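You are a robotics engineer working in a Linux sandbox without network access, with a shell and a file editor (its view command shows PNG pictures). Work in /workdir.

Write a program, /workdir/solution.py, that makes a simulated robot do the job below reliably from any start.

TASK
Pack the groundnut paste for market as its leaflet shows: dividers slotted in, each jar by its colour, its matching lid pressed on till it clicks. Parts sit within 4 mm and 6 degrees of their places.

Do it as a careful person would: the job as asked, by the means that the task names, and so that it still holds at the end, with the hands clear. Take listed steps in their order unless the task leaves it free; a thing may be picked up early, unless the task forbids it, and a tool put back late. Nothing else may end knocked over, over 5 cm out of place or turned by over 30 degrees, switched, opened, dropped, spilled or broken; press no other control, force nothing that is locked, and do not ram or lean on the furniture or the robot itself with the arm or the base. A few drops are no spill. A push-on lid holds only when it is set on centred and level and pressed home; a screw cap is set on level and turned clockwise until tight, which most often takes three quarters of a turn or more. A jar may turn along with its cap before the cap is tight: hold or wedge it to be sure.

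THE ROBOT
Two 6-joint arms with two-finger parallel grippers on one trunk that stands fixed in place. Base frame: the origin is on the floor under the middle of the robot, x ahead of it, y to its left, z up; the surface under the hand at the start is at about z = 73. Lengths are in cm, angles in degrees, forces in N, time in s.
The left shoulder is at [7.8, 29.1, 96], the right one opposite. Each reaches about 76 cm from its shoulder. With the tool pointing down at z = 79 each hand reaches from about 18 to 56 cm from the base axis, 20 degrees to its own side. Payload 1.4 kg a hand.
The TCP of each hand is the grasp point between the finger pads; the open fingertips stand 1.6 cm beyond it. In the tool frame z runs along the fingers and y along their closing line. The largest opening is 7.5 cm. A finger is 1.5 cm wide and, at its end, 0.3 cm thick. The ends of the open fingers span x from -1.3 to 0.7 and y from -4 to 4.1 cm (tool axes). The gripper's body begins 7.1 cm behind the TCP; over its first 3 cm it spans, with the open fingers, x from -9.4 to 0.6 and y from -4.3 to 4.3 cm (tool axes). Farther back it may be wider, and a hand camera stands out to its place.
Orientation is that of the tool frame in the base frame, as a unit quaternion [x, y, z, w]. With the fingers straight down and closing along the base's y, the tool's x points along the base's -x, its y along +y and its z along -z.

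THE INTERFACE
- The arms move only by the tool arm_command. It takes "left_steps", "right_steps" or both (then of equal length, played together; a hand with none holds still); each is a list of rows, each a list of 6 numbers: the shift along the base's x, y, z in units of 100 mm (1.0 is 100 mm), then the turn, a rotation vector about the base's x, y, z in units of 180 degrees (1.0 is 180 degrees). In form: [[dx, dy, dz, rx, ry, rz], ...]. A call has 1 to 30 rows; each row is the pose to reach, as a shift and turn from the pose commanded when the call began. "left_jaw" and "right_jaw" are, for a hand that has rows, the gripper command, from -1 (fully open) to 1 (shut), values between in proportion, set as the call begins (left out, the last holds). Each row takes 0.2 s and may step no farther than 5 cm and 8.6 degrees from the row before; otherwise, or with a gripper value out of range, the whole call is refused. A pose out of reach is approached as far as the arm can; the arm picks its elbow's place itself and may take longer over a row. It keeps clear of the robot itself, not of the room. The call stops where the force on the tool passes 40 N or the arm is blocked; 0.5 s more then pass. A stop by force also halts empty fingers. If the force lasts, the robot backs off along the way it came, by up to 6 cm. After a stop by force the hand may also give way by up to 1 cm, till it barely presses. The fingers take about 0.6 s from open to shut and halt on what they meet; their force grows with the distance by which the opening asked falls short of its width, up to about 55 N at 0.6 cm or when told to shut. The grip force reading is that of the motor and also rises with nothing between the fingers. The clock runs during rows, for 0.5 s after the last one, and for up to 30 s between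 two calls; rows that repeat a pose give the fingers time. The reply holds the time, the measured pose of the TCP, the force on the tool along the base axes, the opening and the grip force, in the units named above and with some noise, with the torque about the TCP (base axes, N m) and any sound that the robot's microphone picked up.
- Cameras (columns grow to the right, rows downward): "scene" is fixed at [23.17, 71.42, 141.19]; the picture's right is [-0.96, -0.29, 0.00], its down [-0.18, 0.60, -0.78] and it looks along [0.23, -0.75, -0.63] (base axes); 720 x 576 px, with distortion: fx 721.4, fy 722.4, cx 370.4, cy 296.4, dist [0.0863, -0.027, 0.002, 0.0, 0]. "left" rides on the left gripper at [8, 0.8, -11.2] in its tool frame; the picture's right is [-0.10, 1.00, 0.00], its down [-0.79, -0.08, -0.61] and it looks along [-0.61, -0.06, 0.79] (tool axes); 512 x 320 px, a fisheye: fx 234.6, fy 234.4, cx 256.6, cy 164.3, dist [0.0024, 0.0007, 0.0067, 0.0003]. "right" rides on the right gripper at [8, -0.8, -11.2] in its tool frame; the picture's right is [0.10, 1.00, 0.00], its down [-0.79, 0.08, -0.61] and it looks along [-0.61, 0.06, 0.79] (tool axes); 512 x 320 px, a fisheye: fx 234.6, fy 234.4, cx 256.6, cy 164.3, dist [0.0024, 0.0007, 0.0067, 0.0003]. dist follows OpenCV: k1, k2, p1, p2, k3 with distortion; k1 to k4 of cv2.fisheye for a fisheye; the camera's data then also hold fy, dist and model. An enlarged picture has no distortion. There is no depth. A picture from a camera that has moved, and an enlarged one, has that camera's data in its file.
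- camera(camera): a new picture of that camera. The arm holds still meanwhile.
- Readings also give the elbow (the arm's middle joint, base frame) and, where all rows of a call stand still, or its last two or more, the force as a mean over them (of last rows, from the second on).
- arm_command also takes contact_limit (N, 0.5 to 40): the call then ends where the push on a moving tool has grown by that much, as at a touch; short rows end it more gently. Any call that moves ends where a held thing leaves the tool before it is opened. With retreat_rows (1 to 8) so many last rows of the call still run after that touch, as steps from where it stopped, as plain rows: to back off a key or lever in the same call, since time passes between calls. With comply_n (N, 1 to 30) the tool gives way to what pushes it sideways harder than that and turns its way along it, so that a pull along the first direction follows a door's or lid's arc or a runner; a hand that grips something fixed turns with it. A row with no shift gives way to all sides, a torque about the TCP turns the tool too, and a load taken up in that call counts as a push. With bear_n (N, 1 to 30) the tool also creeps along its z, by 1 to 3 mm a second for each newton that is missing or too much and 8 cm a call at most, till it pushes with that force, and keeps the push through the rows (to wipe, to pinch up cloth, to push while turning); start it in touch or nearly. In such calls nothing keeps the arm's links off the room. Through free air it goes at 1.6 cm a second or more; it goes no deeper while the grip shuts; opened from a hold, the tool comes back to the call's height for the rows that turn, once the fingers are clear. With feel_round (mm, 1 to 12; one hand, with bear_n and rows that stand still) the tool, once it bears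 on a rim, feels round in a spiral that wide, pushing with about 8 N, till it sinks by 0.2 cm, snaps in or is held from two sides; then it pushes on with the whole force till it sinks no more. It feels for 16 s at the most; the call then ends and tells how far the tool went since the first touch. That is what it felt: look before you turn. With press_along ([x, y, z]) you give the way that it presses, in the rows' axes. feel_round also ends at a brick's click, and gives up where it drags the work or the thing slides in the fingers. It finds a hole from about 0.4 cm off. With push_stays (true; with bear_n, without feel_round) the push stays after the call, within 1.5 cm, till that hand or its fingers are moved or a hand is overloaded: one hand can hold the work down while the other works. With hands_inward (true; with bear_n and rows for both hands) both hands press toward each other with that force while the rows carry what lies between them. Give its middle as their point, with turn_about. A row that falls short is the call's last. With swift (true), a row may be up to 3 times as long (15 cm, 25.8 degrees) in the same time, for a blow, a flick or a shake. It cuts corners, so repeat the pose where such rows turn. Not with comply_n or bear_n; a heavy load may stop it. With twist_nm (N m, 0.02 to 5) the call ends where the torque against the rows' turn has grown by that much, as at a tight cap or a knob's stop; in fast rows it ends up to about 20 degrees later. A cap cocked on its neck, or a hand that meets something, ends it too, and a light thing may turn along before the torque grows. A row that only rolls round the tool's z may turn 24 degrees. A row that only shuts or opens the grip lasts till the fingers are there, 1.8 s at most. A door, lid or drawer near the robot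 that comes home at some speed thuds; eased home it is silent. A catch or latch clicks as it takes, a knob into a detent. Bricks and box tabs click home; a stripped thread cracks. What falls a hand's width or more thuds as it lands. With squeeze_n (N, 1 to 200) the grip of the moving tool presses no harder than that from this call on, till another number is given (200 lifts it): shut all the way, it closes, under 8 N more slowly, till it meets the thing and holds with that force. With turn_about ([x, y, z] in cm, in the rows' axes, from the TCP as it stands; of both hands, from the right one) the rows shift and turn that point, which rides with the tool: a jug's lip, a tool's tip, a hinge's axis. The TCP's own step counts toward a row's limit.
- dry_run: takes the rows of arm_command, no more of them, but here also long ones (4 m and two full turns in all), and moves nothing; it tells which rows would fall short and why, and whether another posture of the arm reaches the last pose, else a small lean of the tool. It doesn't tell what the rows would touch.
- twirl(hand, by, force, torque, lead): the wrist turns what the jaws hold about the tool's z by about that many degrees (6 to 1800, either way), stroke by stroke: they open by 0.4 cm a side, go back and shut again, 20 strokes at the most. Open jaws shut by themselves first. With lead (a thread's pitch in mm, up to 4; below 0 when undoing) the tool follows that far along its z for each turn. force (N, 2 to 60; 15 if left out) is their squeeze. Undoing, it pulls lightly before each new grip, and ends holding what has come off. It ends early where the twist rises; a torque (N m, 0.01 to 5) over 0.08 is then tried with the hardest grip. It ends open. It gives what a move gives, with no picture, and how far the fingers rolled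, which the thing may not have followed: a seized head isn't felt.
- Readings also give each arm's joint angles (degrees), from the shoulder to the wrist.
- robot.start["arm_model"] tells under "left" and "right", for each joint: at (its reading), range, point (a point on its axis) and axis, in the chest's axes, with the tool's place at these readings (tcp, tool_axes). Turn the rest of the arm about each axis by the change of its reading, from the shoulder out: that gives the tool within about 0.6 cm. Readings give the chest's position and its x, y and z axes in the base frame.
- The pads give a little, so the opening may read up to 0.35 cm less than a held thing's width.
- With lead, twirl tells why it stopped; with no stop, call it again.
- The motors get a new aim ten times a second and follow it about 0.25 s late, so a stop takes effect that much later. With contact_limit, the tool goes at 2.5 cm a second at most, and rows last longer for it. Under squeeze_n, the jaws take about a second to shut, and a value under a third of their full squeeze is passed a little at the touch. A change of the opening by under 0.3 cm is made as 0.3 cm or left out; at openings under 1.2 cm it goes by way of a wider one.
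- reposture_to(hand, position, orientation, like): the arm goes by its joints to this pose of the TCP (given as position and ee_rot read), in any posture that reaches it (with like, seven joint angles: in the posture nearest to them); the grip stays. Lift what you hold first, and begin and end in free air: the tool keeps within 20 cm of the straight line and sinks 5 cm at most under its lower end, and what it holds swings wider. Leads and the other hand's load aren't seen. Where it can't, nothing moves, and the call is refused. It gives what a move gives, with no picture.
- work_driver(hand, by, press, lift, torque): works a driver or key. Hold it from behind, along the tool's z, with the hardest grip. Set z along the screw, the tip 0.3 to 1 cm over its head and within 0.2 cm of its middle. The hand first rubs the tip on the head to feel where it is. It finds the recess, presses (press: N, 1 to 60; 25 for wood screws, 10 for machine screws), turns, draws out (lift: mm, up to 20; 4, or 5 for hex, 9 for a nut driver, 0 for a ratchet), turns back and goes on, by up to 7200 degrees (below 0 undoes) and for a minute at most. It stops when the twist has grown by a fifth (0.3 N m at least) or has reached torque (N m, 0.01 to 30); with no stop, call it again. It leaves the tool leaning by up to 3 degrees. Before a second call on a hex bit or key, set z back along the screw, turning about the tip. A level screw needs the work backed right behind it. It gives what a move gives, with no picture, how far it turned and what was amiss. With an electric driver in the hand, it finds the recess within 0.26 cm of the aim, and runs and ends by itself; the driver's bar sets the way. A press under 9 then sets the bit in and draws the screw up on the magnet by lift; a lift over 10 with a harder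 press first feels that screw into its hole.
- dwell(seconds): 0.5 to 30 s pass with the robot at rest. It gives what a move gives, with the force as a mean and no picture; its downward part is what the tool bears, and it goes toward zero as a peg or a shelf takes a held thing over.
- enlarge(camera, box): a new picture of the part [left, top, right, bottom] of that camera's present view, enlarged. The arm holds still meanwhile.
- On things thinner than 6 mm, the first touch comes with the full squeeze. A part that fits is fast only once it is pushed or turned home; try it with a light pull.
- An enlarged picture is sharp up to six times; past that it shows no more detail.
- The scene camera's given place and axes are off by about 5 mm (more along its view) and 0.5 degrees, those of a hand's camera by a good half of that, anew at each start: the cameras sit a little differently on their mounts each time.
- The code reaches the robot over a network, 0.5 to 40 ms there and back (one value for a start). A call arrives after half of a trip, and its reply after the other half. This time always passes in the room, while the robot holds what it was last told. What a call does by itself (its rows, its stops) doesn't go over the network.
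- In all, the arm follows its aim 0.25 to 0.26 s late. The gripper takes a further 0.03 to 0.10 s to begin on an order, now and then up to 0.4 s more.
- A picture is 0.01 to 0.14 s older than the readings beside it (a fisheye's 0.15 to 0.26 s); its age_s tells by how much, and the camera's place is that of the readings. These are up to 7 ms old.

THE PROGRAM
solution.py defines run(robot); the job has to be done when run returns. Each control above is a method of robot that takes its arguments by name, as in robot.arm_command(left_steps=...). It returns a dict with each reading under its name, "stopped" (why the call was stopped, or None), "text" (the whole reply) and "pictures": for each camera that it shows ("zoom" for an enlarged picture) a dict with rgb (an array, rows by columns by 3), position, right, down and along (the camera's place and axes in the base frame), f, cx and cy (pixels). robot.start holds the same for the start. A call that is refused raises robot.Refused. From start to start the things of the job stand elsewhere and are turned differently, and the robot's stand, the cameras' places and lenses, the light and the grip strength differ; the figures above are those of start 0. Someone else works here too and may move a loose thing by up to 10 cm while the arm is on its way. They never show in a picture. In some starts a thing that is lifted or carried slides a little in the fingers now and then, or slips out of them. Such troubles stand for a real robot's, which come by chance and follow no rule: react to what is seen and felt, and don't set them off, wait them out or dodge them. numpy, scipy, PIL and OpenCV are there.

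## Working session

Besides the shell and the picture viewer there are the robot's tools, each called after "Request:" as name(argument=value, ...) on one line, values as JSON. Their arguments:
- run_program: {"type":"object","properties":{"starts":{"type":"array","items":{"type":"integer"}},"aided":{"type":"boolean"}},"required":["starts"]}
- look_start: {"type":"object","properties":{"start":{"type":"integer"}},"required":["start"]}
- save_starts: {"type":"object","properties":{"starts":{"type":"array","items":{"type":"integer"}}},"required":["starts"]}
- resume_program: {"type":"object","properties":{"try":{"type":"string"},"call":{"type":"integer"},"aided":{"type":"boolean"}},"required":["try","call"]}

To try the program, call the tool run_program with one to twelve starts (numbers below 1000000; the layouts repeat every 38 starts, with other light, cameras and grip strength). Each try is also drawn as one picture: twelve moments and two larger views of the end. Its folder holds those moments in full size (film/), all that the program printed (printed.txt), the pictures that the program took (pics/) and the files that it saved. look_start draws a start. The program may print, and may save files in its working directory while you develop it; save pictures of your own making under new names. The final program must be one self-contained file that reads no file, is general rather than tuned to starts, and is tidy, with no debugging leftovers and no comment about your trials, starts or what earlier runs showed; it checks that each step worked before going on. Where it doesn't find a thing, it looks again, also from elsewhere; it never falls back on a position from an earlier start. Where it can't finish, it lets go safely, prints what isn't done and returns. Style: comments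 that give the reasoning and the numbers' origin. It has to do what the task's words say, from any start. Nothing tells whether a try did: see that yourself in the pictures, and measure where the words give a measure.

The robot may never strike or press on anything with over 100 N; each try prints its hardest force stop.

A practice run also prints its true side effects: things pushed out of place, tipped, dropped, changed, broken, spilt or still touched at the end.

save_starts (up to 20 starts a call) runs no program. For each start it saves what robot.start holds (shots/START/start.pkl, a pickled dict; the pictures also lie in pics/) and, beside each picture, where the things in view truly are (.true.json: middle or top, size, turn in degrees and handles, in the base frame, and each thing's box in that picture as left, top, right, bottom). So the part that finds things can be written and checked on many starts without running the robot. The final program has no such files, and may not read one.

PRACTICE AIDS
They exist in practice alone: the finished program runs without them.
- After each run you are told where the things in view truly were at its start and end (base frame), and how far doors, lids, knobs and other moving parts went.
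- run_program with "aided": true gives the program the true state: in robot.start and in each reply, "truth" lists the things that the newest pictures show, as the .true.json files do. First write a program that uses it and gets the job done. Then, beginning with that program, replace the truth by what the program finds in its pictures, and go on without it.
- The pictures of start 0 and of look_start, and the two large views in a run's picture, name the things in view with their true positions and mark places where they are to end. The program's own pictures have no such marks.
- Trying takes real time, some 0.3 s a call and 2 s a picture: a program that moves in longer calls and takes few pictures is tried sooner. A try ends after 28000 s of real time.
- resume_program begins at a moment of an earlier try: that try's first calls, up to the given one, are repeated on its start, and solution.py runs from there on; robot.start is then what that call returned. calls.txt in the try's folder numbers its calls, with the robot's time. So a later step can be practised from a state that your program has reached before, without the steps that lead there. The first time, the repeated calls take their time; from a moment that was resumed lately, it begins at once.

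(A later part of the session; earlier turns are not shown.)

```bash
cd /workdir/dev && cat src/80_skills.py
```

```text
# ---------------------------------------------------------------------------
# Taking and setting down
# ---------------------------------------------------------------------------

# Dividers get the full squeeze in any case; 35 N holds a jar and does not dent a lid.
SQUEEZE, FULL_SQUEEZE = 35, 200
TOP = RIM - FLOOR       # the crate's rim over its floor
NOTCH = 1.6             # a short divider whose notch misses the long one's stands this high
NECK = JAR_H - LID_SEAT  # a lid that misses the jar's neck lies this high


class Jammed(Trouble):
    """The held thing must not be lifted, as the crate would come along."""


def holds(arm, kind):
    """Whether the fingers are shut on such a thing; the pads give by up to 0.35 cm."""
    return abs(arm.opening - WIDTH[kind] + 0.1) < 0.35


def grip(bench, thing, hold):
    """Brings the fingers round a standing thing, looking again at each stage, and shuts them."""
    arm, over = hold.arm, thing.height - TIP[thing.kind]

    def look(target, shift):
        if blind(arm, arm.tool, thing.T):
            return None
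        view = arm.look()
        # What stands in the crate has been measured from above, which a flat view could only spoil.
        if thing.carrier is bench.crate:
            bench.sight_crate(view, arm)
        else:
            bench.sight([view], target, shift)
        return view

    call_up(bench, arm)
    above = raised(hold.tool(thing.T), over + 4)
    # Where the slab would hide it from the hand, it is measured from before the slab's edge.
    if blind(arm, hold.tool(thing.T), thing.T):
        above = shifted(above, (max(0, SLAB_X + 2 - (above @ arm.mount)[0, 3]), 0, max(0, CRUISE - lowest(arm, above))))
    travel(arm, above, opening=TAKE[thing.kind])
    view = look(thing.carrier or thing, 1.0)
    # The map is a centimetre or two off, too much to thread the fingers between things.
    for other in bench.things:
        if view and other is not thing and other.kind in ROUND and not other.carrier and gap(other.T, thing.T)[0] < 14:
            with contextlib.suppress(Lost):
                bench.sight([view], other, 0.8)
    hold = best_holds(bench, thing, thing.T, TAKE[thing.kind], [hold.key]).get(hold.key)
    if not hold:
        raise Trouble(f"the {thing} needs another hold")
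    # It counts as failed until the fingers are shut on the thing, so that a new try takes another hold.
    bench.failures.append(hold.tool(thing.T))
    above = raised(hold.tool(thing.T), over + 4)
    shift, angle = gap(arm.aim, above)
    if shift > 3 or angle > 15:
        travel(arm, above)
    arm.ease(raised(hold.tool(thing.T), over + 0.9), pace=0.8, fade=12)
    look(thing, 0.3)
    for _ in range(3):
        arm.ease(hold.tool(thing.T), free=False)
        # The fingers now hide much of it; should it really be gone, they will close on nothing.
        with contextlib.suppress(Lost):
            look(thing, 0.2)
        miss = hold.tool(thing.T)[:3, 3] - arm.tool[:3, 3]
        note("take miss", miss)
        if norm(miss[:2]) < 0.35 and abs(miss[2]) < 0.35:
            break
        arm.unsure += 0.5
        arm.ease(raised(hold.tool(thing.T), 1.2), fade=12)
    else:
        arm.ease(hold.tool(thing.T), free=False)
    arm.jaws(0, rows=7, squeeze_n=FULL_SQUEEZE if thing.kind in LENGTH else SQUEEZE)
    note("grip", arm.opening)
    if not holds(arm, thing.kind):
        raise Lost(thing, f"the fingers closed to {arm.opening} cm on the {thing}")
    bench.failures.pop()
    # The pads centre the thing between them and set it square to themselves.
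    found = inv(arm.tool) @ thing.T
    up = unit(found[:3, 2] * [1, 0, 1])
    across = np.array([0.0, 1.0 if found[1, 1] > 0 else -1.0, 0.0])
    arm.held, arm.grip, arm.hold = thing, pose(found[:3, 3] * [1, 0, 1], np.c_[np.cross(across, up), across, up]), hold
    thing.carrier, arm.views = None, []
    arm.unsure += 1


def take(bench, thing, hold):
    arm, slotted = hold.arm, thing.carrier is bench.crate and thing.kind not in ROUND
    grip(bench, thing, hold)
    if slotted:
        draw_out(Setting(bench, arm.hold, inv(bench.crate.T) @ raised(upright(thing.T), FLOOR)))
    else:
        arm.ease(raised(arm.tool, 2.2), fade=8)
    bench.sight_held(arm.look(), arm)


def let_go(arm, opening):
    """Opens the fingers and draws them up clear of the thing."""
    thing = arm.held
    arm.jaws(opening)
    arm.held = None
    arm.ease(raised(arm.tool, thing.height - TIP[thing.kind] + 1.2), pace=0.6, fade=4, free=False)


def tool_for(hold, T):
    """The tool's pose that puts the held thing at T, however it has come to sit in the fingers."""
    held = hold.arm.grip
    turned = T[:3, :3].T @ hold.tool(T)[:3, :3] @ held[:3, :3]
    if hold.kind in ROUND:
        return T @ pose(R=righting(turned[:, 2]) @ turned) @ inv(held)
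    return T @ flat(0, 0, 0, 0 if turned[0, 0] > 0 else 180) @ inv(held)


def misfit(thing, T):
    """Where the two ends of a thing's foot lie from their places, in the frame of its place T."""
    ends = np.outer([-0.5, 0.5], [LENGTH.get(thing.kind, 0), 0, 0])
    found = apply(inv(T) @ thing.T, ends)
    return found[np.argsort(found[:, 0])] - ends


def set_down(bench, hold, spot):
    """Stands the held thing on the table."""
    arm, thing = hold.arm, hold.arm.held
    travel(arm, tool_for(hold, raised(spot, 2.5)))
    bench.sight_held(arm.look(), arm)
    arm.ease(tool_for(hold, raised(spot, 1.0)), fade=12)
    # The table's height is known to about 4 mm, and the soft arm only leans on it.
    arm.ease(tool_for(hold, raised(spot, -0.5)), pace=0.15, fade=6, free=False)
    thing.T, thing.seat = upright(arm.tool @ arm.grip), None
    let_go(arm, TAKE[thing.kind])


def look_from_side(bench, arm):
    """Has the other hand look how a divider that hangs over the crate has turned in the fingers."""
    helper, = (other for other in bench.arms if other is not arm)
    middle, working, ways = arm.held.T[:3, 3], limbs(arm.side, arm.tool), []
    for spot in itertools.product(range(22, 53, 5), helper.side * np.arange(16, 37, 4), [ALOFT]):
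        heading, far = bearing(middle - spot), norm((middle - spot)[:2])
        # At this lean the crate shows under the fingers. Each arm is about 8 cm thick.
        goal = pose(spot, attitude(heading, 22))
        if helper.slack(goal) > 5 and norm(limbs(helper.side, goal)[:, None] - working, axis=-1).min() > 16:
            ways.append((abs(sin(heading - yaw_of(arm.held.T))) - abs(far - 20) / 40, goal))
    if not ways:
        return
    # The two arms' errors differ, so the crate links their pictures.
    in_crate = inv(bench.crate.T) @ arm.tool
    with contextlib.suppress(Trouble):
        travel(helper, max(ways, key=lambda way: way[0])[1], opening=FULL_OPENING)
        view = helper.look(wide=True)
        bench.sight_crate(view, helper, hand_mask(arm.tool, arm.opening))
        tool = bench.crate.T @ in_crate
        fit_grip(arm, [view.carried(tool, hand_mask(tool, arm.opening))], [SNUG, (0.3, 4), (0.8, 10)])
        # That link is good to 3 mm only, and across its line of sight the own camera knows better.
        fit_grip(arm, arm.views[-1:], [(0.08, 0.4), (0.25, 0.4)])
        arm.views = []
    park(helper)


def level(bench, hold):
    """Turns a divider back in the fingers, by standing it on a wall of the crate with a loosened grip."""
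    arm, thing, inward = hold.arm, hold.arm.held, WIDTH["wall"] / 2
    walls = [flat(0, s * (CRATE_Y - inward), RIM) if thing.kind == "long" else flat(s * (CRATE_X - inward), 0, RIM, 90)
             for s in (-1, 1)]
    tool = max((hold.tool(bench.crate.T @ wall) for wall in walls), key=arm.slack)
    touch = TABLE + RIM - lowest(arm, tool)
    travel(arm, raised(tool, touch + 3))
    arm.ease(raised(tool, touch + 1), fade=12)
    # 8 N still hold its weight, but let it turn under a push of 4 N.
    arm.jaws(0, squeeze_n=8)
    arm.bear([(raised(tool, (touch + 1) * max(0, 1 - i / 14)), 4 * min(1, i / 18)) for i in range(26)], np.array(PINCH))
    arm.jaws(0, rows=7, squeeze_n=FULL_SQUEEZE)
    turning = rotvec(righting((arm.tool @ arm.grip)[:3, 2])) @ arm.tool[:3, :3] * [0, 1, 0]
    arm.grip, arm.views = twist(np.r_[turning, 0, 0, 0], np.array(PINCH)) @ arm.grip, []
    arm.ease(raised(tool, 2), fade=4, free=False)
    note("LEVEL", turning, arm.opening)


class Setting:
    """Steers the held thing to its seat in the crate, or onto the jar under that seat."""

    def __init__(self, bench, hold, seat, jar=None):
        self.bench, self.hold, self.seat, self.jar = bench, hold, seat, jar
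        self.arm, self.thing = hold.arm, hold.arm.held
        self.planned = bench.crate.T
        # Whether a divider may have turned in the fingers, which spoils its fit; 0.68 is the usual score.
        self.doubt, self.clearest = False, 0.68

    @property
    def place(self):
        if self.jar:
            return pose(apply(self.jar.T, LID_SEAT * UP), self.bench.crate.T[:3, :3])
        return self.bench.crate.T @ self.seat

    @property
    def misfit(self):
        return misfit(self.thing, self.place)

    @property
    def height(self):
        return self.misfit[:, 2].mean()

    def depths(self):
        """Aims for one try after another; the camera judges least well along its line of sight."""
        ahead = toward(self.hold.heading - yaw_of(self.place))[:2]
        return [depth * ahead for depth in (0, -0.2, 0.2, 0, -0.35, 0.35)]

    def tool(self, height, aside=(0, 0)):
        return tool_for(self.hold, self.place @ pose((*aside, height)))

    def look(self, pushed=False):
        arm = self.arm
        if pushed:
            self.bench.loosen_crate(0.15, 0.5)
        view = arm.look()
        if not holds(arm, self.thing.kind):
            raise Lost(self.thing)
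        self.bench.sight_crate(view, arm)
        shift, angle = gap(self.planned, self.bench.crate.T)
        if not pushed and (shift > 3 or angle > 10):
            raise Trouble(f"the crate has moved by {shift:.0f} cm and {angle:.0f} degrees")
        # In the crate, other edges pass for the held thing's; only a lid stays in plain sight.
        if pushed and self.thing.kind != "lid":
            arm.views = []
        else:
            score = self.bench.sight_held(view, arm)
            self.doubt |= self.thing.kind in LENGTH and score < 0.72 * self.clearest
            if self.height < TOP + 1.5:
                self.clearest = max(self.clearest, score)
        # From lower down the lid hides the jar's mouth.
        if self.jar and self.height > NECK + 2:
            with contextlib.suppress(Lost):
                self.bench.sight([view], self.jar, 0.08, lean=0, lift=0)
        note("   misfit", self.misfit.ravel(), round(tilt_of(inv(self.place) @ self.thing.T), 1))

    def arrive(self, height):
        """The first careful move shows how the arm sags here, so it must end 2 cm clear of everything."""
        for last in (False, False, True):
            travel(self.arm, self.tool(max(height + 1.5, CRUISE - self.place[2, 3])))
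            self.look()
            if last or not self.doubt:
                break
            look_from_side(self.bench, self.arm)
            # The wrist can make up for a few degrees; more would cost reach, and room for the fingers.
            self.doubt, self.clearest = gap(self.tool(0), self.hold.tool(self.place))[1] > 5, 0
            if self.doubt:
                level(self.bench, self.hold)
        self.doubt = False
        self.arm.unsure += 1
        self.lower(height, pace=0.8, fade=14)

    def hover(self, height, aside=(0, 0), within=0.3):
        for _ in range(4):
            if self.doubt:
                self.arrive(height + 1.6)
            self.lower(height, aside, fade=14)
            if not self.doubt and abs(self.misfit[:, :2] - aside).max() < within:
                return

    def lower(self, height, aside=(0, 0), free=True, **options):
        self.arm.ease(self.tool(height, aside), free=free, **options)
        self.look(pushed=not free)

    def bear(self, steps, swing=1.0):
        """Rows through (height, sideways shift, downward force)."""
        self.arm.bear([(self.tool(height, aside), force) for height, aside, force in steps], self.arm.grip[:3, 3], swing)

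    def enter(self, mouth, aside):
        """Comes down on an opening at this height; aiming 1 cm too low makes a push of about 2.5 N."""
        self.hover(mouth + 0.9, aside)
        self.bear([(height, aside, 0) for height in np.r_[np.linspace(mouth + 0.7, mouth - 1, 20), [mouth - 1] * 4]])
        self.look(pushed=True)
        return self.height < mouth - 0.5

    def stir(self, mouth, radius):
        """Feels round for an opening that has been missed."""
        heights = np.linspace(max(self.height, mouth), mouth - 1.2, 8).tolist() + [mouth - 1.2] * 20
        self.bear([(height, radius * sin(180 * i / 27) * toward(40 * i)[:2], 0) for i, height in enumerate(heights)])
        self.look(pushed=True)
        return self.height < mouth - 0.5

    def finish(self):
        """Lets go, and notes how the thing stands; its step ends with a closer check."""
        thing, crate = self.thing, self.bench.crate
        thing.carrier, thing.seat = crate, self.seat
        let_go(self.arm, LEAVE[thing.kind])
        view = self.arm.look()
        self.bench.sight_crate(view, self.arm)
        if thing.kind in ROUND:
            with contextlib.suppress(Lost):
                self.bench.sight([view], thing, 0.2, lean=0.5)
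        else:
            thing.T = crate.T @ self.seat
        note("DONE", thing, misfit(thing, crate.T @ self.seat).ravel(), self.arm.reply["clock"])


def draw_out(setting):
    """Lifts a divider off or out of its slots. A jammed one would lift the crate, so it has to follow freely."""
    arm, first, low = setting.arm, setting.height, setting.arm.tool
    for height in np.arange(first, TOP - 1, 1.2) + 1.2:
        arm.ease(setting.tool(height), pace=0.2, fade=4, free=False)
        # Friction makes a far-stretched arm lag too, so only a picture can tell.
        try:
            setting.look(pushed=True)
            follows = setting.height - first > (arm.tool - low)[2, 3] - 0.7
        except Lost as lost:
            if lost.thing is setting.thing:
                raise
            follows = False
        if not follows:
            arm.ease(low, pace=0.2, fade=4, free=False)
            raise Jammed(f"the {setting.thing} is jammed")
    arm.ease(setting.tool(TOP + 1.4), pace=0.2, fade=4, free=False)


def push_down(setting, aside):
    """Lowers a divider that has entered its slots, and tells whether it got to the floor.

    It is aimed just 1.7 cm lower at a time, as a hard push on one end would turn it in
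    the fingers. Halfway down, a short one's notch has to meet the long one's.
    """
    aim = TOP - 1
    while setting.height > 1:
        before, goal = setting.height, max(setting.height - 1.7, -0.1)
        setting.bear([(height, aside, 0) for height in np.r_[np.linspace(aim, goal, 12), [goal] * 6]])
        setting.look(pushed=True)
        aim = goal
        if setting.height > max(1, before - 0.7):
            at_notch = setting.thing.kind == "short" and abs(setting.height - NOTCH) < 0.5
            if not (at_notch and any(setting.stir(NOTCH, radius) for radius in (0.3, 0.5))):
                return False
    if setting.height > 0.25:
        setting.bear([(-0.1, aside, force) for force in np.interp(range(18), (0, 9, 13, 17), (0, 3, 3, 0.3))])
    return True


def slot_in(setting):
    """A divider has 1 mm of play, about as much as the arm's scatter, so it may take some tries.

    Sliding it about on the rim would only drag the light crate along: after a miss it is
    lifted, and aimed a little away from where it landed and from the end that stood higher.
    """
    setting.arrive(TOP + 2.5)
    aside = np.zeros(2)
    for tries in range(1, 21):
        if not setting.enter(TOP, aside):
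            ends = setting.misfit
            aside = 0.6 * aside - 0.25 * ends[:, :2].mean(0) + (np.clip(0.25 * (ends[0, 2] - ends[1, 2]), -0.07, 0.07), 0)
        elif push_down(setting, aside):
            return setting.finish()
        draw_out(setting)
        # Each miss may turn it by a degree or more, which its own camera hardly shows.
        setting.doubt |= tries % 3 == 2
    raise Trouble(f"the {setting.thing} does not enter its slots")


def stand_in(setting):
    """A jar has 3 mm of play each way in its cell."""
    setting.arrive(7.0)
    if not any(setting.enter(TOP, aside) for aside in setting.depths()):
        raise Trouble(f"the {setting.thing} does not enter its cell")
    # Where it has got in, it is free to go on straight down.
    aside = np.clip(setting.misfit[0, :2] / 2, -0.15, 0.15)
    for force in (0, 2):
        setting.bear([(height, aside, force) for height in np.r_[np.linspace(setting.height, -0.3, 20), [-0.3] * 4]])
        setting.look(pushed=True)
        if setting.height < 0.35:
            break
    if setting.height > 0.8:
        raise Trouble(f"the {setting.thing} sticks {setting.height:.1f} cm over its place")
    setting.finish()


def centre(setting):
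    """Lifts the held jar a little and stands it down again, until it stands in the middle of its cell."""
    aside = np.zeros(2)
    setting.look(pushed=True)
    for attempt in range(4):
        if norm(setting.misfit[0, :2]) < 0.15:
            break
        if attempt:
            aside = np.clip(aside - 0.5 * setting.misfit[0, :2], -0.25, 0.25)
        setting.arm.ease(setting.tool(0.9, aside), fade=8, free=False)
        setting.lower(-0.2, aside, fade=12, free=False)
    setting.finish()


def press_home(bench, hold, lid):
    """Presses ever harder until the lid snaps, with shut fingertips on its middle; between the pads it would slide and cock."""
    arm, snaps, R = hold.arm, hold.arm.snaps, hold.tool(lid.T)[:3, :3]
    tip = fingertip(R)
    tool = pose(apply(lid.T, LID_H * UP) - R @ tip, R)
    arm.jaws(0, rows=5, squeeze_n=20)
    for force in (20, 27, 33, 39):
        arm.ease(raised(tool, 0.8), fade=12)
        # Each press rises and falls within one call, or it would count as blocked.
        with contextlib.suppress(Stopped):
            arm.bear([(raised(tool, height), 0) for height in (0.5, 0.2, 0)]
                     + [(tool, force * share) for share in np.interp(range(25), (0, 10, 14, 23), (0, 1, 1, 0))], tip, swing=0.6)
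        note("press", force, arm.reply[arm.name + "_wrist_force"], (arm.tool - tool)[:3, 3])
        if arm.snaps > snaps:
            break
    arm.ease(raised(tool, 3), fade=4, free=False)
    arm.jaws(FULL_OPENING)


def cap(setting):
    """Sets the lid on and presses it home; from then on jar and lid are one thing."""
    bench, arm, jar, lid, snaps = setting.bench, setting.arm, setting.jar, setting.thing, setting.arm.snaps
    try:
        for aside in setting.depths():
            setting.arrive(NECK + 3.0)
            if setting.enter(NECK, aside) or setting.stir(NECK, 0.6):
                break
            arm.ease(setting.tool(NECK + 1.5), fade=4, free=False)
        else:
            raise Trouble(f"the {lid} does not go on its jar")
        lid.carrier = bench.crate
        let_go(arm, LEAVE["lid"])
        if arm.snaps == snaps:
            view = arm.look()
            bench.sight_crate(view, arm)
            # Where a lid hardly shows against its jar's label, it is taken to lie where it was let go.
            with contextlib.suppress(Lost):
                bench.sight([view], lid, 0.2, lean=1.5)
            note("lid", misfit(lid, setting.place)[0], tilt_of(lid.T))
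            press_home(bench, setting.hold, lid)
    finally:
        if arm.snaps > snaps:
            capped = Thing("capped", jar.T, jar.colour, bench.crate)
            capped.seat = jar.seat
            bench.things = [thing for thing in bench.things if thing not in (jar, lid)] + [capped]
    if arm.snaps == snaps:
        raise Lost(lid, f"the {lid} does not snap")
    bench.loosen_crate(0.3, 1.0)
    bench.sight_crate(arm.look(), arm)
    note("DONE", lid, arm.reply["clock"])
```

```bash
cd /workdir/dev && cat src/85_fetch.py src/90_job.py
```

```text
# ---------------------------------------------------------------------------
# Bringing near what stands too far
# ---------------------------------------------------------------------------

# The costs of holds that lean by about 37, 48 and 53 degrees. Beyond the first, the camera looks too flat
# to find a slot; beyond the second, to judge a grasp well; at the third it all but touches the table.
HARD_SLOT, HARD_TAKE, FLAT_TAKE = 2.2, 6.0, 8.0
NO_HOLD = 20.0
# Nothing may end over 5 cm from where it stood.
MOST_SHIFT = 4.2
# Where the crate's walls are whole, between the slots.
WALLS = ([flat(x, s * (CRATE_Y - WIDTH["wall"] / 2), 0) for x in (-CELL_X, 0, CELL_X) for s in (-1, 1)]
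         + [flat(s * (CRATE_X - WIDTH["wall"] / 2), y, 0, 90) for y in (-CELL_Y, CELL_Y) for s in (-1, 1)])


def effort(bench, thing, T, opening, keys=None):
    return min((hold.cost for hold in best_holds(bench, thing, T, opening, keys).values()), default=NO_HOLD)


def slot_effort(bench, T):
    """The cost of the hardest divider still to go in, were the crate at T."""
    costs, held = [], {arm.held: arm.hold for arm in bench.arms}
    for kind, _, seats in STEPS[:2]:
        for divider, seat in zip(bench.loose(kind), bench.open_seats(kind, seats)):
            # The crate must not bar the way to the rack either, even if the map is 1 cm off.
            with bench.imagine(bench.crate, shifted(T, unit((divider.T - T)[:3, 3]))):
                keys = best_holds(bench, divider, divider.T, TAKE[kind])
            with bench.imagine(bench.crate, T):
                keys = [held[divider].key] if divider in held else best_holds(bench, divider, divider.T, TAKE[kind], keys)
                costs.append(effort(bench, divider, T @ seat, LEAVE[kind], keys))
    return max(costs)


def later_effort(bench, thing, T):
    """The cost of taking a jar or lid at T once the other jars are all in the crate."""
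    with bench.only([other for other in bench.things if other.kind != "jar"] + [Thing("load", bench.crate.T)]):
        return effort(bench, thing, T, FULL_OPENING)


def footprint(thing):
    """Points that cover a thing's foot, 1 cm up."""
    x, y, _ = np.max([solid.corners for solid in thing.hull], axis=(0, 1))
    return apply(thing.T, [JAR_R * toward(a) + UP for a in range(0, 360, 30)] if thing.kind in ROUND
                 else list(itertools.product(np.linspace(-x, x, 15), np.linspace(-y, y, 11), [1])))


def way_is_free(bench, thing, goal):
    """Whether a thing can slide there with all that stands in it. Jars and lids need 1 cm to spare, for the fingers."""
    family = bench.family(thing)
    foot = apply(inv(thing.T), np.vstack([footprint(member) for member in family]))
    swept = np.vstack([apply(between(thing.T, goal, t), foot) for t in np.linspace(0.3, 1, 8)])
    return all(distance(swept, [other]).min() > (1 if other.kind in ROUND else 0.3)
               for other in bench.things if other not in family)


def wall_hold(bench, goal):
    """The best hold of one of the crate's walls that also works at the goal: (wall, hold)."""
    ways, keys = [(np.inf, None, None)], [(arm, tilt, 0.0) for arm in bench.arms if not arm.held for tilt in TILTS]
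    for place in WALLS:
        wall = Thing("wall", bench.crate.T @ place, carrier=bench.crate)
        takes = best_holds(bench, wall, wall.T, TAKE["wall"], keys)
        with bench.imagine(bench.crate, goal):
            leaves = best_holds(bench, wall, goal @ place, LEAVE["wall"], list(takes))
        cost, first, second = cheapest(takes, leaves)
        if first and abs(wrap(first.heading - second.heading)) < 45:
            ways.append((cost, wall, first))
    return min(ways, key=lambda way: way[0])[1:]


def crate_goals(bench):
    """Where the crate can slide to, turned by up to 24 degrees from how it stood at first: (cost, goal)."""
    for length, angle, yaw in itertools.product((1.5, 3, MOST_SHIFT), range(90, 271, 20), range(-24, 25, 8)):
        goal = shifted(bench.home, length * toward(angle)) @ flat(0, 0, 0, yaw)
        shift, turning = gap(bench.crate.T, goal)
        if (shift > 1 or turning > 4) and way_is_free(bench, bench.crate, goal):
            yield length / 20 + abs(yaw) / 60, goal


def slide(bench, handle, hold, goal):
    """Slides the crate by a wall, or the rack by a divider."""
    arm, carrier = hold.arm, handle.carrier
    note("PLAN", "shift " + carrier.kind, (goal - carrier.T)[:2, 3], np.array([wrap(yaw_of(goal) - yaw_of(carrier.T))]), hold.arm.name, hold.tilt)
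    motion = goal @ inv(upright(carrier.T))
    grip(bench, handle, hold)
    try:
        handle.carrier = carrier
        carrier.fixes += 1
        arm.ease(motion @ arm.aim, pace=0.3, fade=8, free=False)
    finally:
        bench.move(carrier, motion @ carrier.T)
        let_go(arm, LEAVE[handle.kind])


def shift_crate(bench, goals):
    """Slides the crate to the first of these goals that a hand can bring it to. Tells whether there was one."""
    for goal in goals:
        wall, hold = wall_hold(bench, goal)
        if hold:
            with bench.only(bench.things + [wall]):
                slide(bench, wall, hold, goal)
            bench.put_crate(goal)
            bench.loosen_crate(1.0, 4.0)
            bench.sight_crate(overhead(bench, hold.arm, bench.crate), hold.arm)
            note("DONE", gap(upright(bench.crate.T), goal))
            return True
    return False


def shift_rack(bench):
    """Slides the rack once, if it stands too close to the robot, or to a crate that has to come nearer.

    Tells whether it did.
    """
    rack, = bench.all("rack")
    dividers = bench.family(rack)[1:]
    if rack.fixes or not dividers:
        return False
    if rack.T[0, 3] < SLAB_X + 15:
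        # The map may be 1.5 cm off.
        with bench.imagine(rack, shifted(rack.T, -1.5 * toward(0))):
            needed = any(effort(bench, divider, divider.T, TAKE[divider.kind]) == NO_HOLD for divider in dividers)
        angles = 0, 20, -20
    else:
        # An open hand needs 4 cm beside a divider.
        needed = (distance(footprint(bench.crate), dividers).min() < MOST_SHIFT + 4
                  and slot_effort(bench, upright(bench.crate.T)) > HARD_SLOT)
        angles = 180, 160, 200, 140, 220
    if not needed:
        return False
    goals = [shifted(upright(rack.T), MOST_SHIFT * toward(angle)) for angle in angles]
    ways = [(divider, hold) for divider in dividers for hold in best_holds(bench, divider, divider.T, TAKE[divider.kind]).values()]
    if not ways:
        return False
    divider, hold = min(ways, key=lambda way: way[1].cost)
    slide(bench, divider, hold, next((goal for goal in goals if way_is_free(bench, rack, goal)), goals[0]))
    bench.sight([hold.arm.look()], rack, 0.6)
    note("DONE", rack.T[:2, 3])
    return True


def fetch_far_crate(bench):
    """A hand can lean along a divider only, which adds little reach across it. Tells whether the crate was moved."""
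    now = slot_effort(bench, upright(bench.crate.T))
    if now < HARD_SLOT:
        return False
    ranked = sorted(((cost + slot_effort(bench, goal), goal) for cost, goal in crate_goals(bench)), key=lambda entry: entry[0])
    note("hardest", now, [round(cost, 1) for cost, _ in ranked[:3]])
    return shift_crate(bench, [goal for cost, goal in ranked if cost < now - 0.5])


def touch(bench, thing, shift):
    """The best way to lay shut fingertips on a jar or lid all along its way: (cost, arm, tool pose, fingertip).

    Rolled on its side the hand can lie much flatter, as its camera is then clear
    of the table; and a finger's flat end draws a thing along, where its corner slips.
    """
    points, radii = hand_points(0)
    others, best = [other for other in bench.things if other is not thing], (np.inf, None, None, None)
    # A jar is pressed on the side that trails, which keeps it from toppling. A lid is
    # low enough to be pressed short of its middle, but from 1 cm on it would tip.
    top, shorts = upright(thing.T)[:3, 3] + thing.height * UP, (0, 0.5, 1.0)
    if thing.kind == "jar":
        top, shorts = top - 1.2 * unit(shift), (0,)
    for arm, tilt, roll, swing, short in itertools.product(
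            bench.arms, (34, 40, 46, 51, 56, 60, 64, 68, 72), (-87, 87), (0, -15, 15, -30, 30, -40, 40, -50, 50), shorts):
        outward = bearing(top - shoulder(arm.side))
        R = attitude(outward + swing, tilt) @ turn(2, roll)
        tip = fingertip(R)
        tool = pose(top - short * toward(outward) - R @ tip, R)
        slack = min(arm.slack(tool), arm.slack(shifted(tool, shift)))
        cost = tilt / 20 + abs(swing) / 60 + short + max(0, 10 - slack) / 6
        if slack > 0 and cost < best[0]:
            way = [apply(tool, points) + t * shift for t in np.linspace(0, 1, 6)]
            free = min(room(placed, radii, others) for placed in way)
            # Lying so flat, the hand is lower than most of the neighbours' things.
            cost += 2 * max(0, 1.2 - free) + 3 * max(trespass(bench, placed, radii + 1, top[1]) for placed in way)
            if free > 0.4 and cost < best[0]:
                best = cost, arm, tool, tip
    return best


def plan_drag(bench, thing):
    """How to drag a jar or lid to where it can be taken: (shift, arm, tool pose, fingertip), or None."""
    ranked, best = [], (np.inf, None)
    for length, angle in itertools.product((4, 7, 10, 13), range(80, 281, 20)):
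        goal = shifted(thing.T, length * toward(angle))
        if way_is_free(bench, thing, goal):
            cost = min(later_effort(bench, thing, goal), effort(bench, thing, goal, FULL_OPENING) + RELAY_COST)
            ranked.append((cost + length / 10, length * toward(angle)))
    for cost, shift in sorted(ranked, key=lambda entry: entry[0]):
        if cost > min(FLAT_TAKE, best[0] - 2):
            break
        strain, *way = touch(bench, thing, shift)
        best = min(best, (cost + strain, (shift, *way)), key=lambda entry: entry[0])
    return best[1]


def drag(bench, thing, shift, arm, tool, tip):
    """Shut fingertips reach 5 cm farther than a grasp, and draw along what they press on."""
    note("PLAN", "drag", thing.T[:2, 3], shift[:2], arm.name, round(180 - tilt_of(tool)))
    call_up(bench, arm)
    travel(arm, raised(tool, 7), opening=FULL_OPENING)
    mapped = thing.T
    bench.sight([arm.look()], thing, 1.0)
    tool, start = shifted(tool, (thing.T - mapped)[:3, 3] * [1, 1, 0] - 0.3 * UP), thing.T
    arm.jaws(0, rows=7, squeeze_n=20)
    arm.ease(raised(tool, 1.5), fade=12)
    arm.ease(tool, pace=0.15, fade=4, free=False)
    # Without dither, which would let the fingers walk over it.
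    arm.bear([(tool, force) for force in np.linspace(0, 5, 6)]
             + [(shifted(tool, t * shift), 5) for t in np.linspace(0, 1, round(norm(shift) / 0.4))], tip, swing=0)
    arm.ease(raised(arm.tool, 7), fade=4, free=False)
    arm.jaws(FULL_OPENING)
    thing.T = shifted(start, shift)
    bench.sight([arm.look()], thing, 1.0)
    note("DONE", thing.T[:2, 3])


def put_aside(bench, arm):
    _, _, hold, spot = relay(bench, arm.held, {arm.hold.key: arm.hold})
    if not hold:
        raise Trouble(f"there is no room to put the {arm.held} down")
    set_down(bench, hold, spot)


def size_up(bench, jar):
    """From close above, makes sure that a jar lies, and finds the end that its mouth is at."""
    arm, T = nearest_arm(bench, jar), jar.T
    views, guesses = [overhead(bench, arm, jar, swing, 0) for swing in (-35, 35)], []
    for kind, yaw in (("jar", 0), ("fallen", 0), ("fallen", 180)):
        start = T @ flat(0, 0, 0, yaw)
        fit, _ = best_fit(views, [(start, SHAPES[kind](jar.colour))], bench.bodies(jar), T[:3, 3] + JAR_R * UP,
                          [spread([0, 2, 8 * size], [size, size, 0.4]) for size in (0.8, 1.6)], 0.7)
        note(f"size {kind} {yaw}", fit)
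        guesses.append((fit.score, kind, fit.motion @ start))
    score, kind, T = max(guesses, key=lambda guess: guess[0])
    if score < 0.3:
        raise Lost(jar)
    jar.become(kind, T)


def stand_up(bench, jar):
    """A jar on its side is taken across its body, and the wrist turns it upright.

    The hand clears the table at leans from -45 to 53 degrees, so it may have to leave the
    jar leaning by up to 25 degrees. That rocks it upright, as it only topples from 42 on.
    """
    size_up(bench, jar)
    if jar.kind == "jar":
        return
    # The open fingers have 1 cm to spare on each side, which helps beside a wall.
    keys = itertools.product(bench.arms, (-44, -36, -28, -20, -12, 20, 28, 36, 44, 52), (0, -0.7, 0.7, -1.4, 1.4, -1.9, 1.9))
    takes = best_holds(bench, jar, jar.T, FULL_OPENING, list(keys))
    standing = Thing("jar", jar.T, jar.colour)
    for hold in sorted(takes.values(), key=lambda hold: hold.cost):
        turned = hold.tilt - np.sign(hold.tilt) * 90
        key = hold.arm, np.clip(turned, -45, 53), 0.0
        with bench.only([thing for thing in bench.things if thing is not jar]):
            ways = [(leave, spot) for spot in itertools.islice(free_spots(bench, jar), 14)
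                    for leave in best_holds(bench, standing, spot, FULL_OPENING, [key]).values()]
        if ways:
            break
    else:
        bench.failures.clear()
        raise Trouble(f"the {jar} can't be taken where it lies")
    leave, spot = min(ways, key=lambda way: way[0].cost)
    note("PLAN", "stand up", jar.T[:3, 3], np.r_[hold.heading, hold.along, leave.heading, leave.tilt], hold.arm.name, hold.tilt, spot[:2, 3])
    grip(bench, jar, hold)
    arm = hold.arm
    jar.become("jar", jar.T @ LYING)
    arm.grip, arm.hold = arm.grip @ LYING, leave
    arm.ease(raised(arm.tool, 3), fade=8)
    lean = leave.tilt - turned
    set_down(bench, leave, raised(spot, JAR_R * sin(abs(lean))) @ pose(R=rotation(lean * toward(leave.heading - 90))))


def carry_aside(bench, thing, hold):
    note("PLAN", "fetch", thing.T[:2, 3], np.r_[hold.cost], hold.arm.name, hold.tilt)
    take(bench, thing, hold)
    put_aside(bench, hold.arm)


def way_to_fetch(bench, thing, later):
    """A move that makes a thing easier to take than the cost `later`, as a function and its arguments; or None."""
    takes = best_holds(bench, thing, thing.T, FULL_OPENING)
    now = easiest(takes).cost if takes else NO_HOLD
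    plan = now > FLAT_TAKE and plan_drag(bench, thing)
    if plan:
        return drag, plan
    hold = now < later - 1 and relay(bench, thing, takes)[1]
    return (carry_aside, (hold,)) if hold else None


def ways_made(bench, thing):
    """Places for the crate that would let a hand by to a thing behind it, the farthest from that thing first."""
    def space(goal):
        return distance(thing.T[None, :3, 3] - 4 * toward(0) + UP, [Thing("crate", goal)])[0]

    for _, goal in sorted(crate_goals(bench), key=lambda entry: entry[0] - space(entry[1]))[:12]:
        with bench.imagine(bench.crate, goal):
            works = way_to_fetch(bench, thing, NO_HOLD) or later_effort(bench, thing, thing.T) < NO_HOLD
        if works:
            yield goal


def fetch_far_thing(bench):
    """Brings near a jar or lid that is too far, or that the full crate would bar. Tells whether it moved anything."""
    barred = []
    for thing in [thing for thing in bench.things if thing.kind in ROUND and not thing.carrier]:
        later = later_effort(bench, thing, thing.T)
        way = later > HARD_TAKE and way_to_fetch(bench, thing, later)
        if way:
            way[0](bench, thing, *way[1])
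            return True
        if later == NO_HOLD and distance(thing.T[None, :3, 3] + UP, [bench.crate])[0] < 14:
            barred.append(thing)
    return any(shift_crate(bench, ways_made(bench, thing)) for thing in barred)


# ---------------------------------------------------------------------------
# The job
# ---------------------------------------------------------------------------

# The task allows 4 mm, and the views from above are good to 1 mm, at worst to 2 mm.
# A jar that keeps coming to rest off its middle is allowed a little more each time.
WELL_CENTRED, PER_FIX = 0.25, 0.02


def choose(bench, things, seats):
    """Pairs things with seats so that all carries are easy, and gives the one to begin with: (thing, hold, seat)."""
    kind = things[0].kind
    leaves = [best_holds(bench, things[0], bench.crate.T @ seat, LEAVE[kind]) for seat in seats]
    takes = {thing: best_holds(bench, thing, thing.T, TAKE[kind]) for thing in things}
    # The near ones may be what is in the way of the far ones.
    things = [thing for thing in things if takes[thing]]
    if not things:
        raise Trouble(f"a {next(iter(takes))} is out of reach")
    if not all(leaves):
        raise Trouble(f"the place of a {things[0]} is out of reach")
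    costs = np.array([[cheapest(takes[thing], holds)[0] for holds in leaves] for thing in things])
    detours = np.add.outer([easiest(takes[thing]).cost for thing in things], [easiest(holds).cost for holds in leaves])
    detours += RELAY_COST + 0.8 if kind in ROUND else 100
    pairs = zip(*linear_sum_assignment(np.minimum(costs, detours)))
    # The far seats come first, as the hand would otherwise have to reach over full ones.
    i, j = max(pairs, key=lambda pair: (bench.crate.T @ seats[pair[1]])[0, 3] + easiest(leaves[pair[1]]).cost)
    thing = things[i]
    hold = route(bench, thing, takes[thing], leaves[j])[0]
    note("PLAN", thing, thing.T[:2, 3], seats[j][:2, 3], hold.arm.name, hold.tilt, hold.along, round(hold.heading), costs[i, j].round(1))
    return thing, hold, seats[j]


def deliver(bench, arm, seats):
    """Brings the held thing to one of these seats, or to the table if another hold would do much better."""
    thing, key = arm.held, arm.hold.key
    leaves = [best_holds(bench, thing, bench.crate.T @ seat, LEAVE[thing.kind]) for seat in seats]
    seat, holds = min(zip(seats, leaves), key=lambda pair: pair[1][key].cost if key in pair[1] else np.inf)
    _, hold, spot = route(bench, thing, {key: arm.hold}, holds)
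    if spot is not None:
        note("RELAY", spot[:2, 3])
        return set_down(bench, hold, spot)
    if thing.kind == "lid":
        return cap(Setting(bench, hold, seat, min(bench.all("jar"), key=lambda jar: gap(jar.seat, seat)[0])))
    return (stand_in if thing.kind in ROUND else slot_in)(Setting(bench, hold, seat))


def check_dividers(bench, kind):
    """Checks from above that the dividers of this kind are down at both ends."""
    inspect(bench, bench.all(kind))
    for thing in bench.all(kind):
        high = misfit(thing, bench.crate.T @ thing.seat)[:, 2].max()
        note("CHECK", thing, misfit(thing, bench.crate.T @ thing.seat).ravel())
        if high > 0.45:
            thing.seat = None
            raise Trouble(f"the {thing} stands {high:.1f} cm too high")
        thing.T = bench.crate.T @ thing.seat
    return True


def straighten(bench):
    """Checks the jars from above, and sets right those that are amiss. Tells whether all were right."""
    jars, amiss = [thing for thing in bench.packed() if thing.kind in ROUND], []
    inspect(bench, jars)
    for thing in jars:
        off = misfit(thing, bench.crate.T @ thing.seat)[0]
        if thing.kind == "jar" and (off[2] > 0.5 or norm(off[:2]) > 0.9):
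            thing.seat = None
            raise Trouble(f"a {thing} is not down in its cell")
        # Pressing a lid on shakes the other jars about, so they are centred once all have theirs.
        if thing.kind == "capped" and not bench.all("lid") and norm(off[:2]) > WELL_CENTRED + PER_FIX * thing.fixes:
            amiss.append(thing)
    for thing in amiss:
        thing.fixes += 1
        holds = best_holds(bench, thing, thing.T, TAKE[thing.kind])
        if not holds:
            raise Trouble(f"the {thing} is out of reach")
        hold = easiest(holds)
        note("PLAN", "fix", thing.T[:2, 3], thing.seat[:2, 3], hold.arm.name, hold.tilt, hold.along, round(hold.heading), hold.cost)
        grip(bench, thing, hold)
        centre(Setting(bench, hold.arm.hold, thing.seat))
    return not amiss


def advance(bench, kind, colour, seats):
    """Does the next thing that a step needs. Tells whether the step is done and checked."""
    arm, seats = next((arm for arm in bench.arms if arm.held), None), bench.open_seats(kind, seats)
    if arm and arm.held.kind == "capped":
        stand_in(Setting(bench, arm.hold, arm.held.seat))
    elif arm and (arm.held.kind, arm.held.colour) == (kind, colour):
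        if kind in ROUND or not fetch_far_crate(bench):
            deliver(bench, arm, seats)
    elif arm:
        put_aside(bench, arm)
    elif bench.all("fallen"):
        stand_up(bench, bench.all("fallen")[0])
    elif not seats:
        return straighten(bench) if kind in ROUND else check_dividers(bench, kind)
    elif not (fetch_far_thing(bench) if kind in ROUND else shift_rack(bench) or fetch_far_crate(bench)):
        thing, hold, seat = choose(bench, bench.loose(kind, colour), seats)
        take(bench, thing, hold)
        deliver(bench, hold.arm, [seat])
    return False


def recover(bench, trouble):
    """Gets the hands clear again, and brings the map up to date."""
    if isinstance(trouble, Lost):
        trouble.thing.missing = True
    for arm in bench.arms:
        if arm.held and not holds(arm, arm.held.kind):
            arm.held.missing, arm.held = True, None
        if arm.held and isinstance(trouble, Jammed):
            arm.held.carrier = bench.crate
            let_go(arm, LEAVE[arm.held.kind])
        if lowest(arm, arm.tool) < CRUISE:
            if not arm.held:
                arm.jaws(min(FULL_OPENING, arm.opening + 1.2))
            points, radii = hand_points(arm.opening)
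            outward = np.clip(2 - berth(apply(arm.tool, points), radii), 0, 2)
            arm.ease(shifted(arm.tool, (outward, 0, CRUISE - lowest(arm, arm.tool))), pace=0.6, fade=4, free=False)
        if not arm.held:
            arm.jaws(FULL_OPENING)
    bench.loosen_crate(0.5, 2.0)
    for thing in bench.things:
        if thing.missing:
            find_again(bench, thing)
            thing.missing = False


def pack(bench, kind, colour, seats):
    """One step of the leaflet. Each trouble is reported, and the step goes on from what is then seen."""
    trouble = None
    for _ in range(12):
        try:
            if trouble:
                recover(bench, trouble)
            if any(advance(bench, kind, colour, seats) for _ in range(16)):
                return
            break
        except Trouble as new:
            print(f"Trouble: {new}.")
            note("trouble", new)
            trouble = new
    raise Trouble(f"the step of the {Thing(kind, None, colour)}s")


def free_hand(bench, arm):
    """What a hand still holds is stood on a free spot, or else on what lies right under it."""
    with contextlib.suppress(Trouble):
        if arm.held.kind in ("jar", "lid"):
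            put_aside(bench, arm)
        else:
            arm.glide([raised(arm.tool, TABLE - lowest(arm, arm.tool))], pace=0.4, contact_limit=8)
    if arm.held:
        let_go(arm, LEAVE[arm.held.kind])


def run(robot):
    bench, left = Bench(robot), list(STEPS)
    try:
        survey(bench)
        while left:
            pack(bench, *left[0])
            del left[0]
        print("The crate is packed.")
    except Trouble as trouble:
        print(f"Gave up on {trouble}. Not done:", ", ".join(f"{Thing(kind, None, colour)}s" for kind, colour, _ in left))
    for arm in sorted(bench.arms, key=lambda arm: not arm.held):
        with contextlib.suppress(Trouble):
            if arm.held:
                free_hand(bench, arm)
            park(arm)
```

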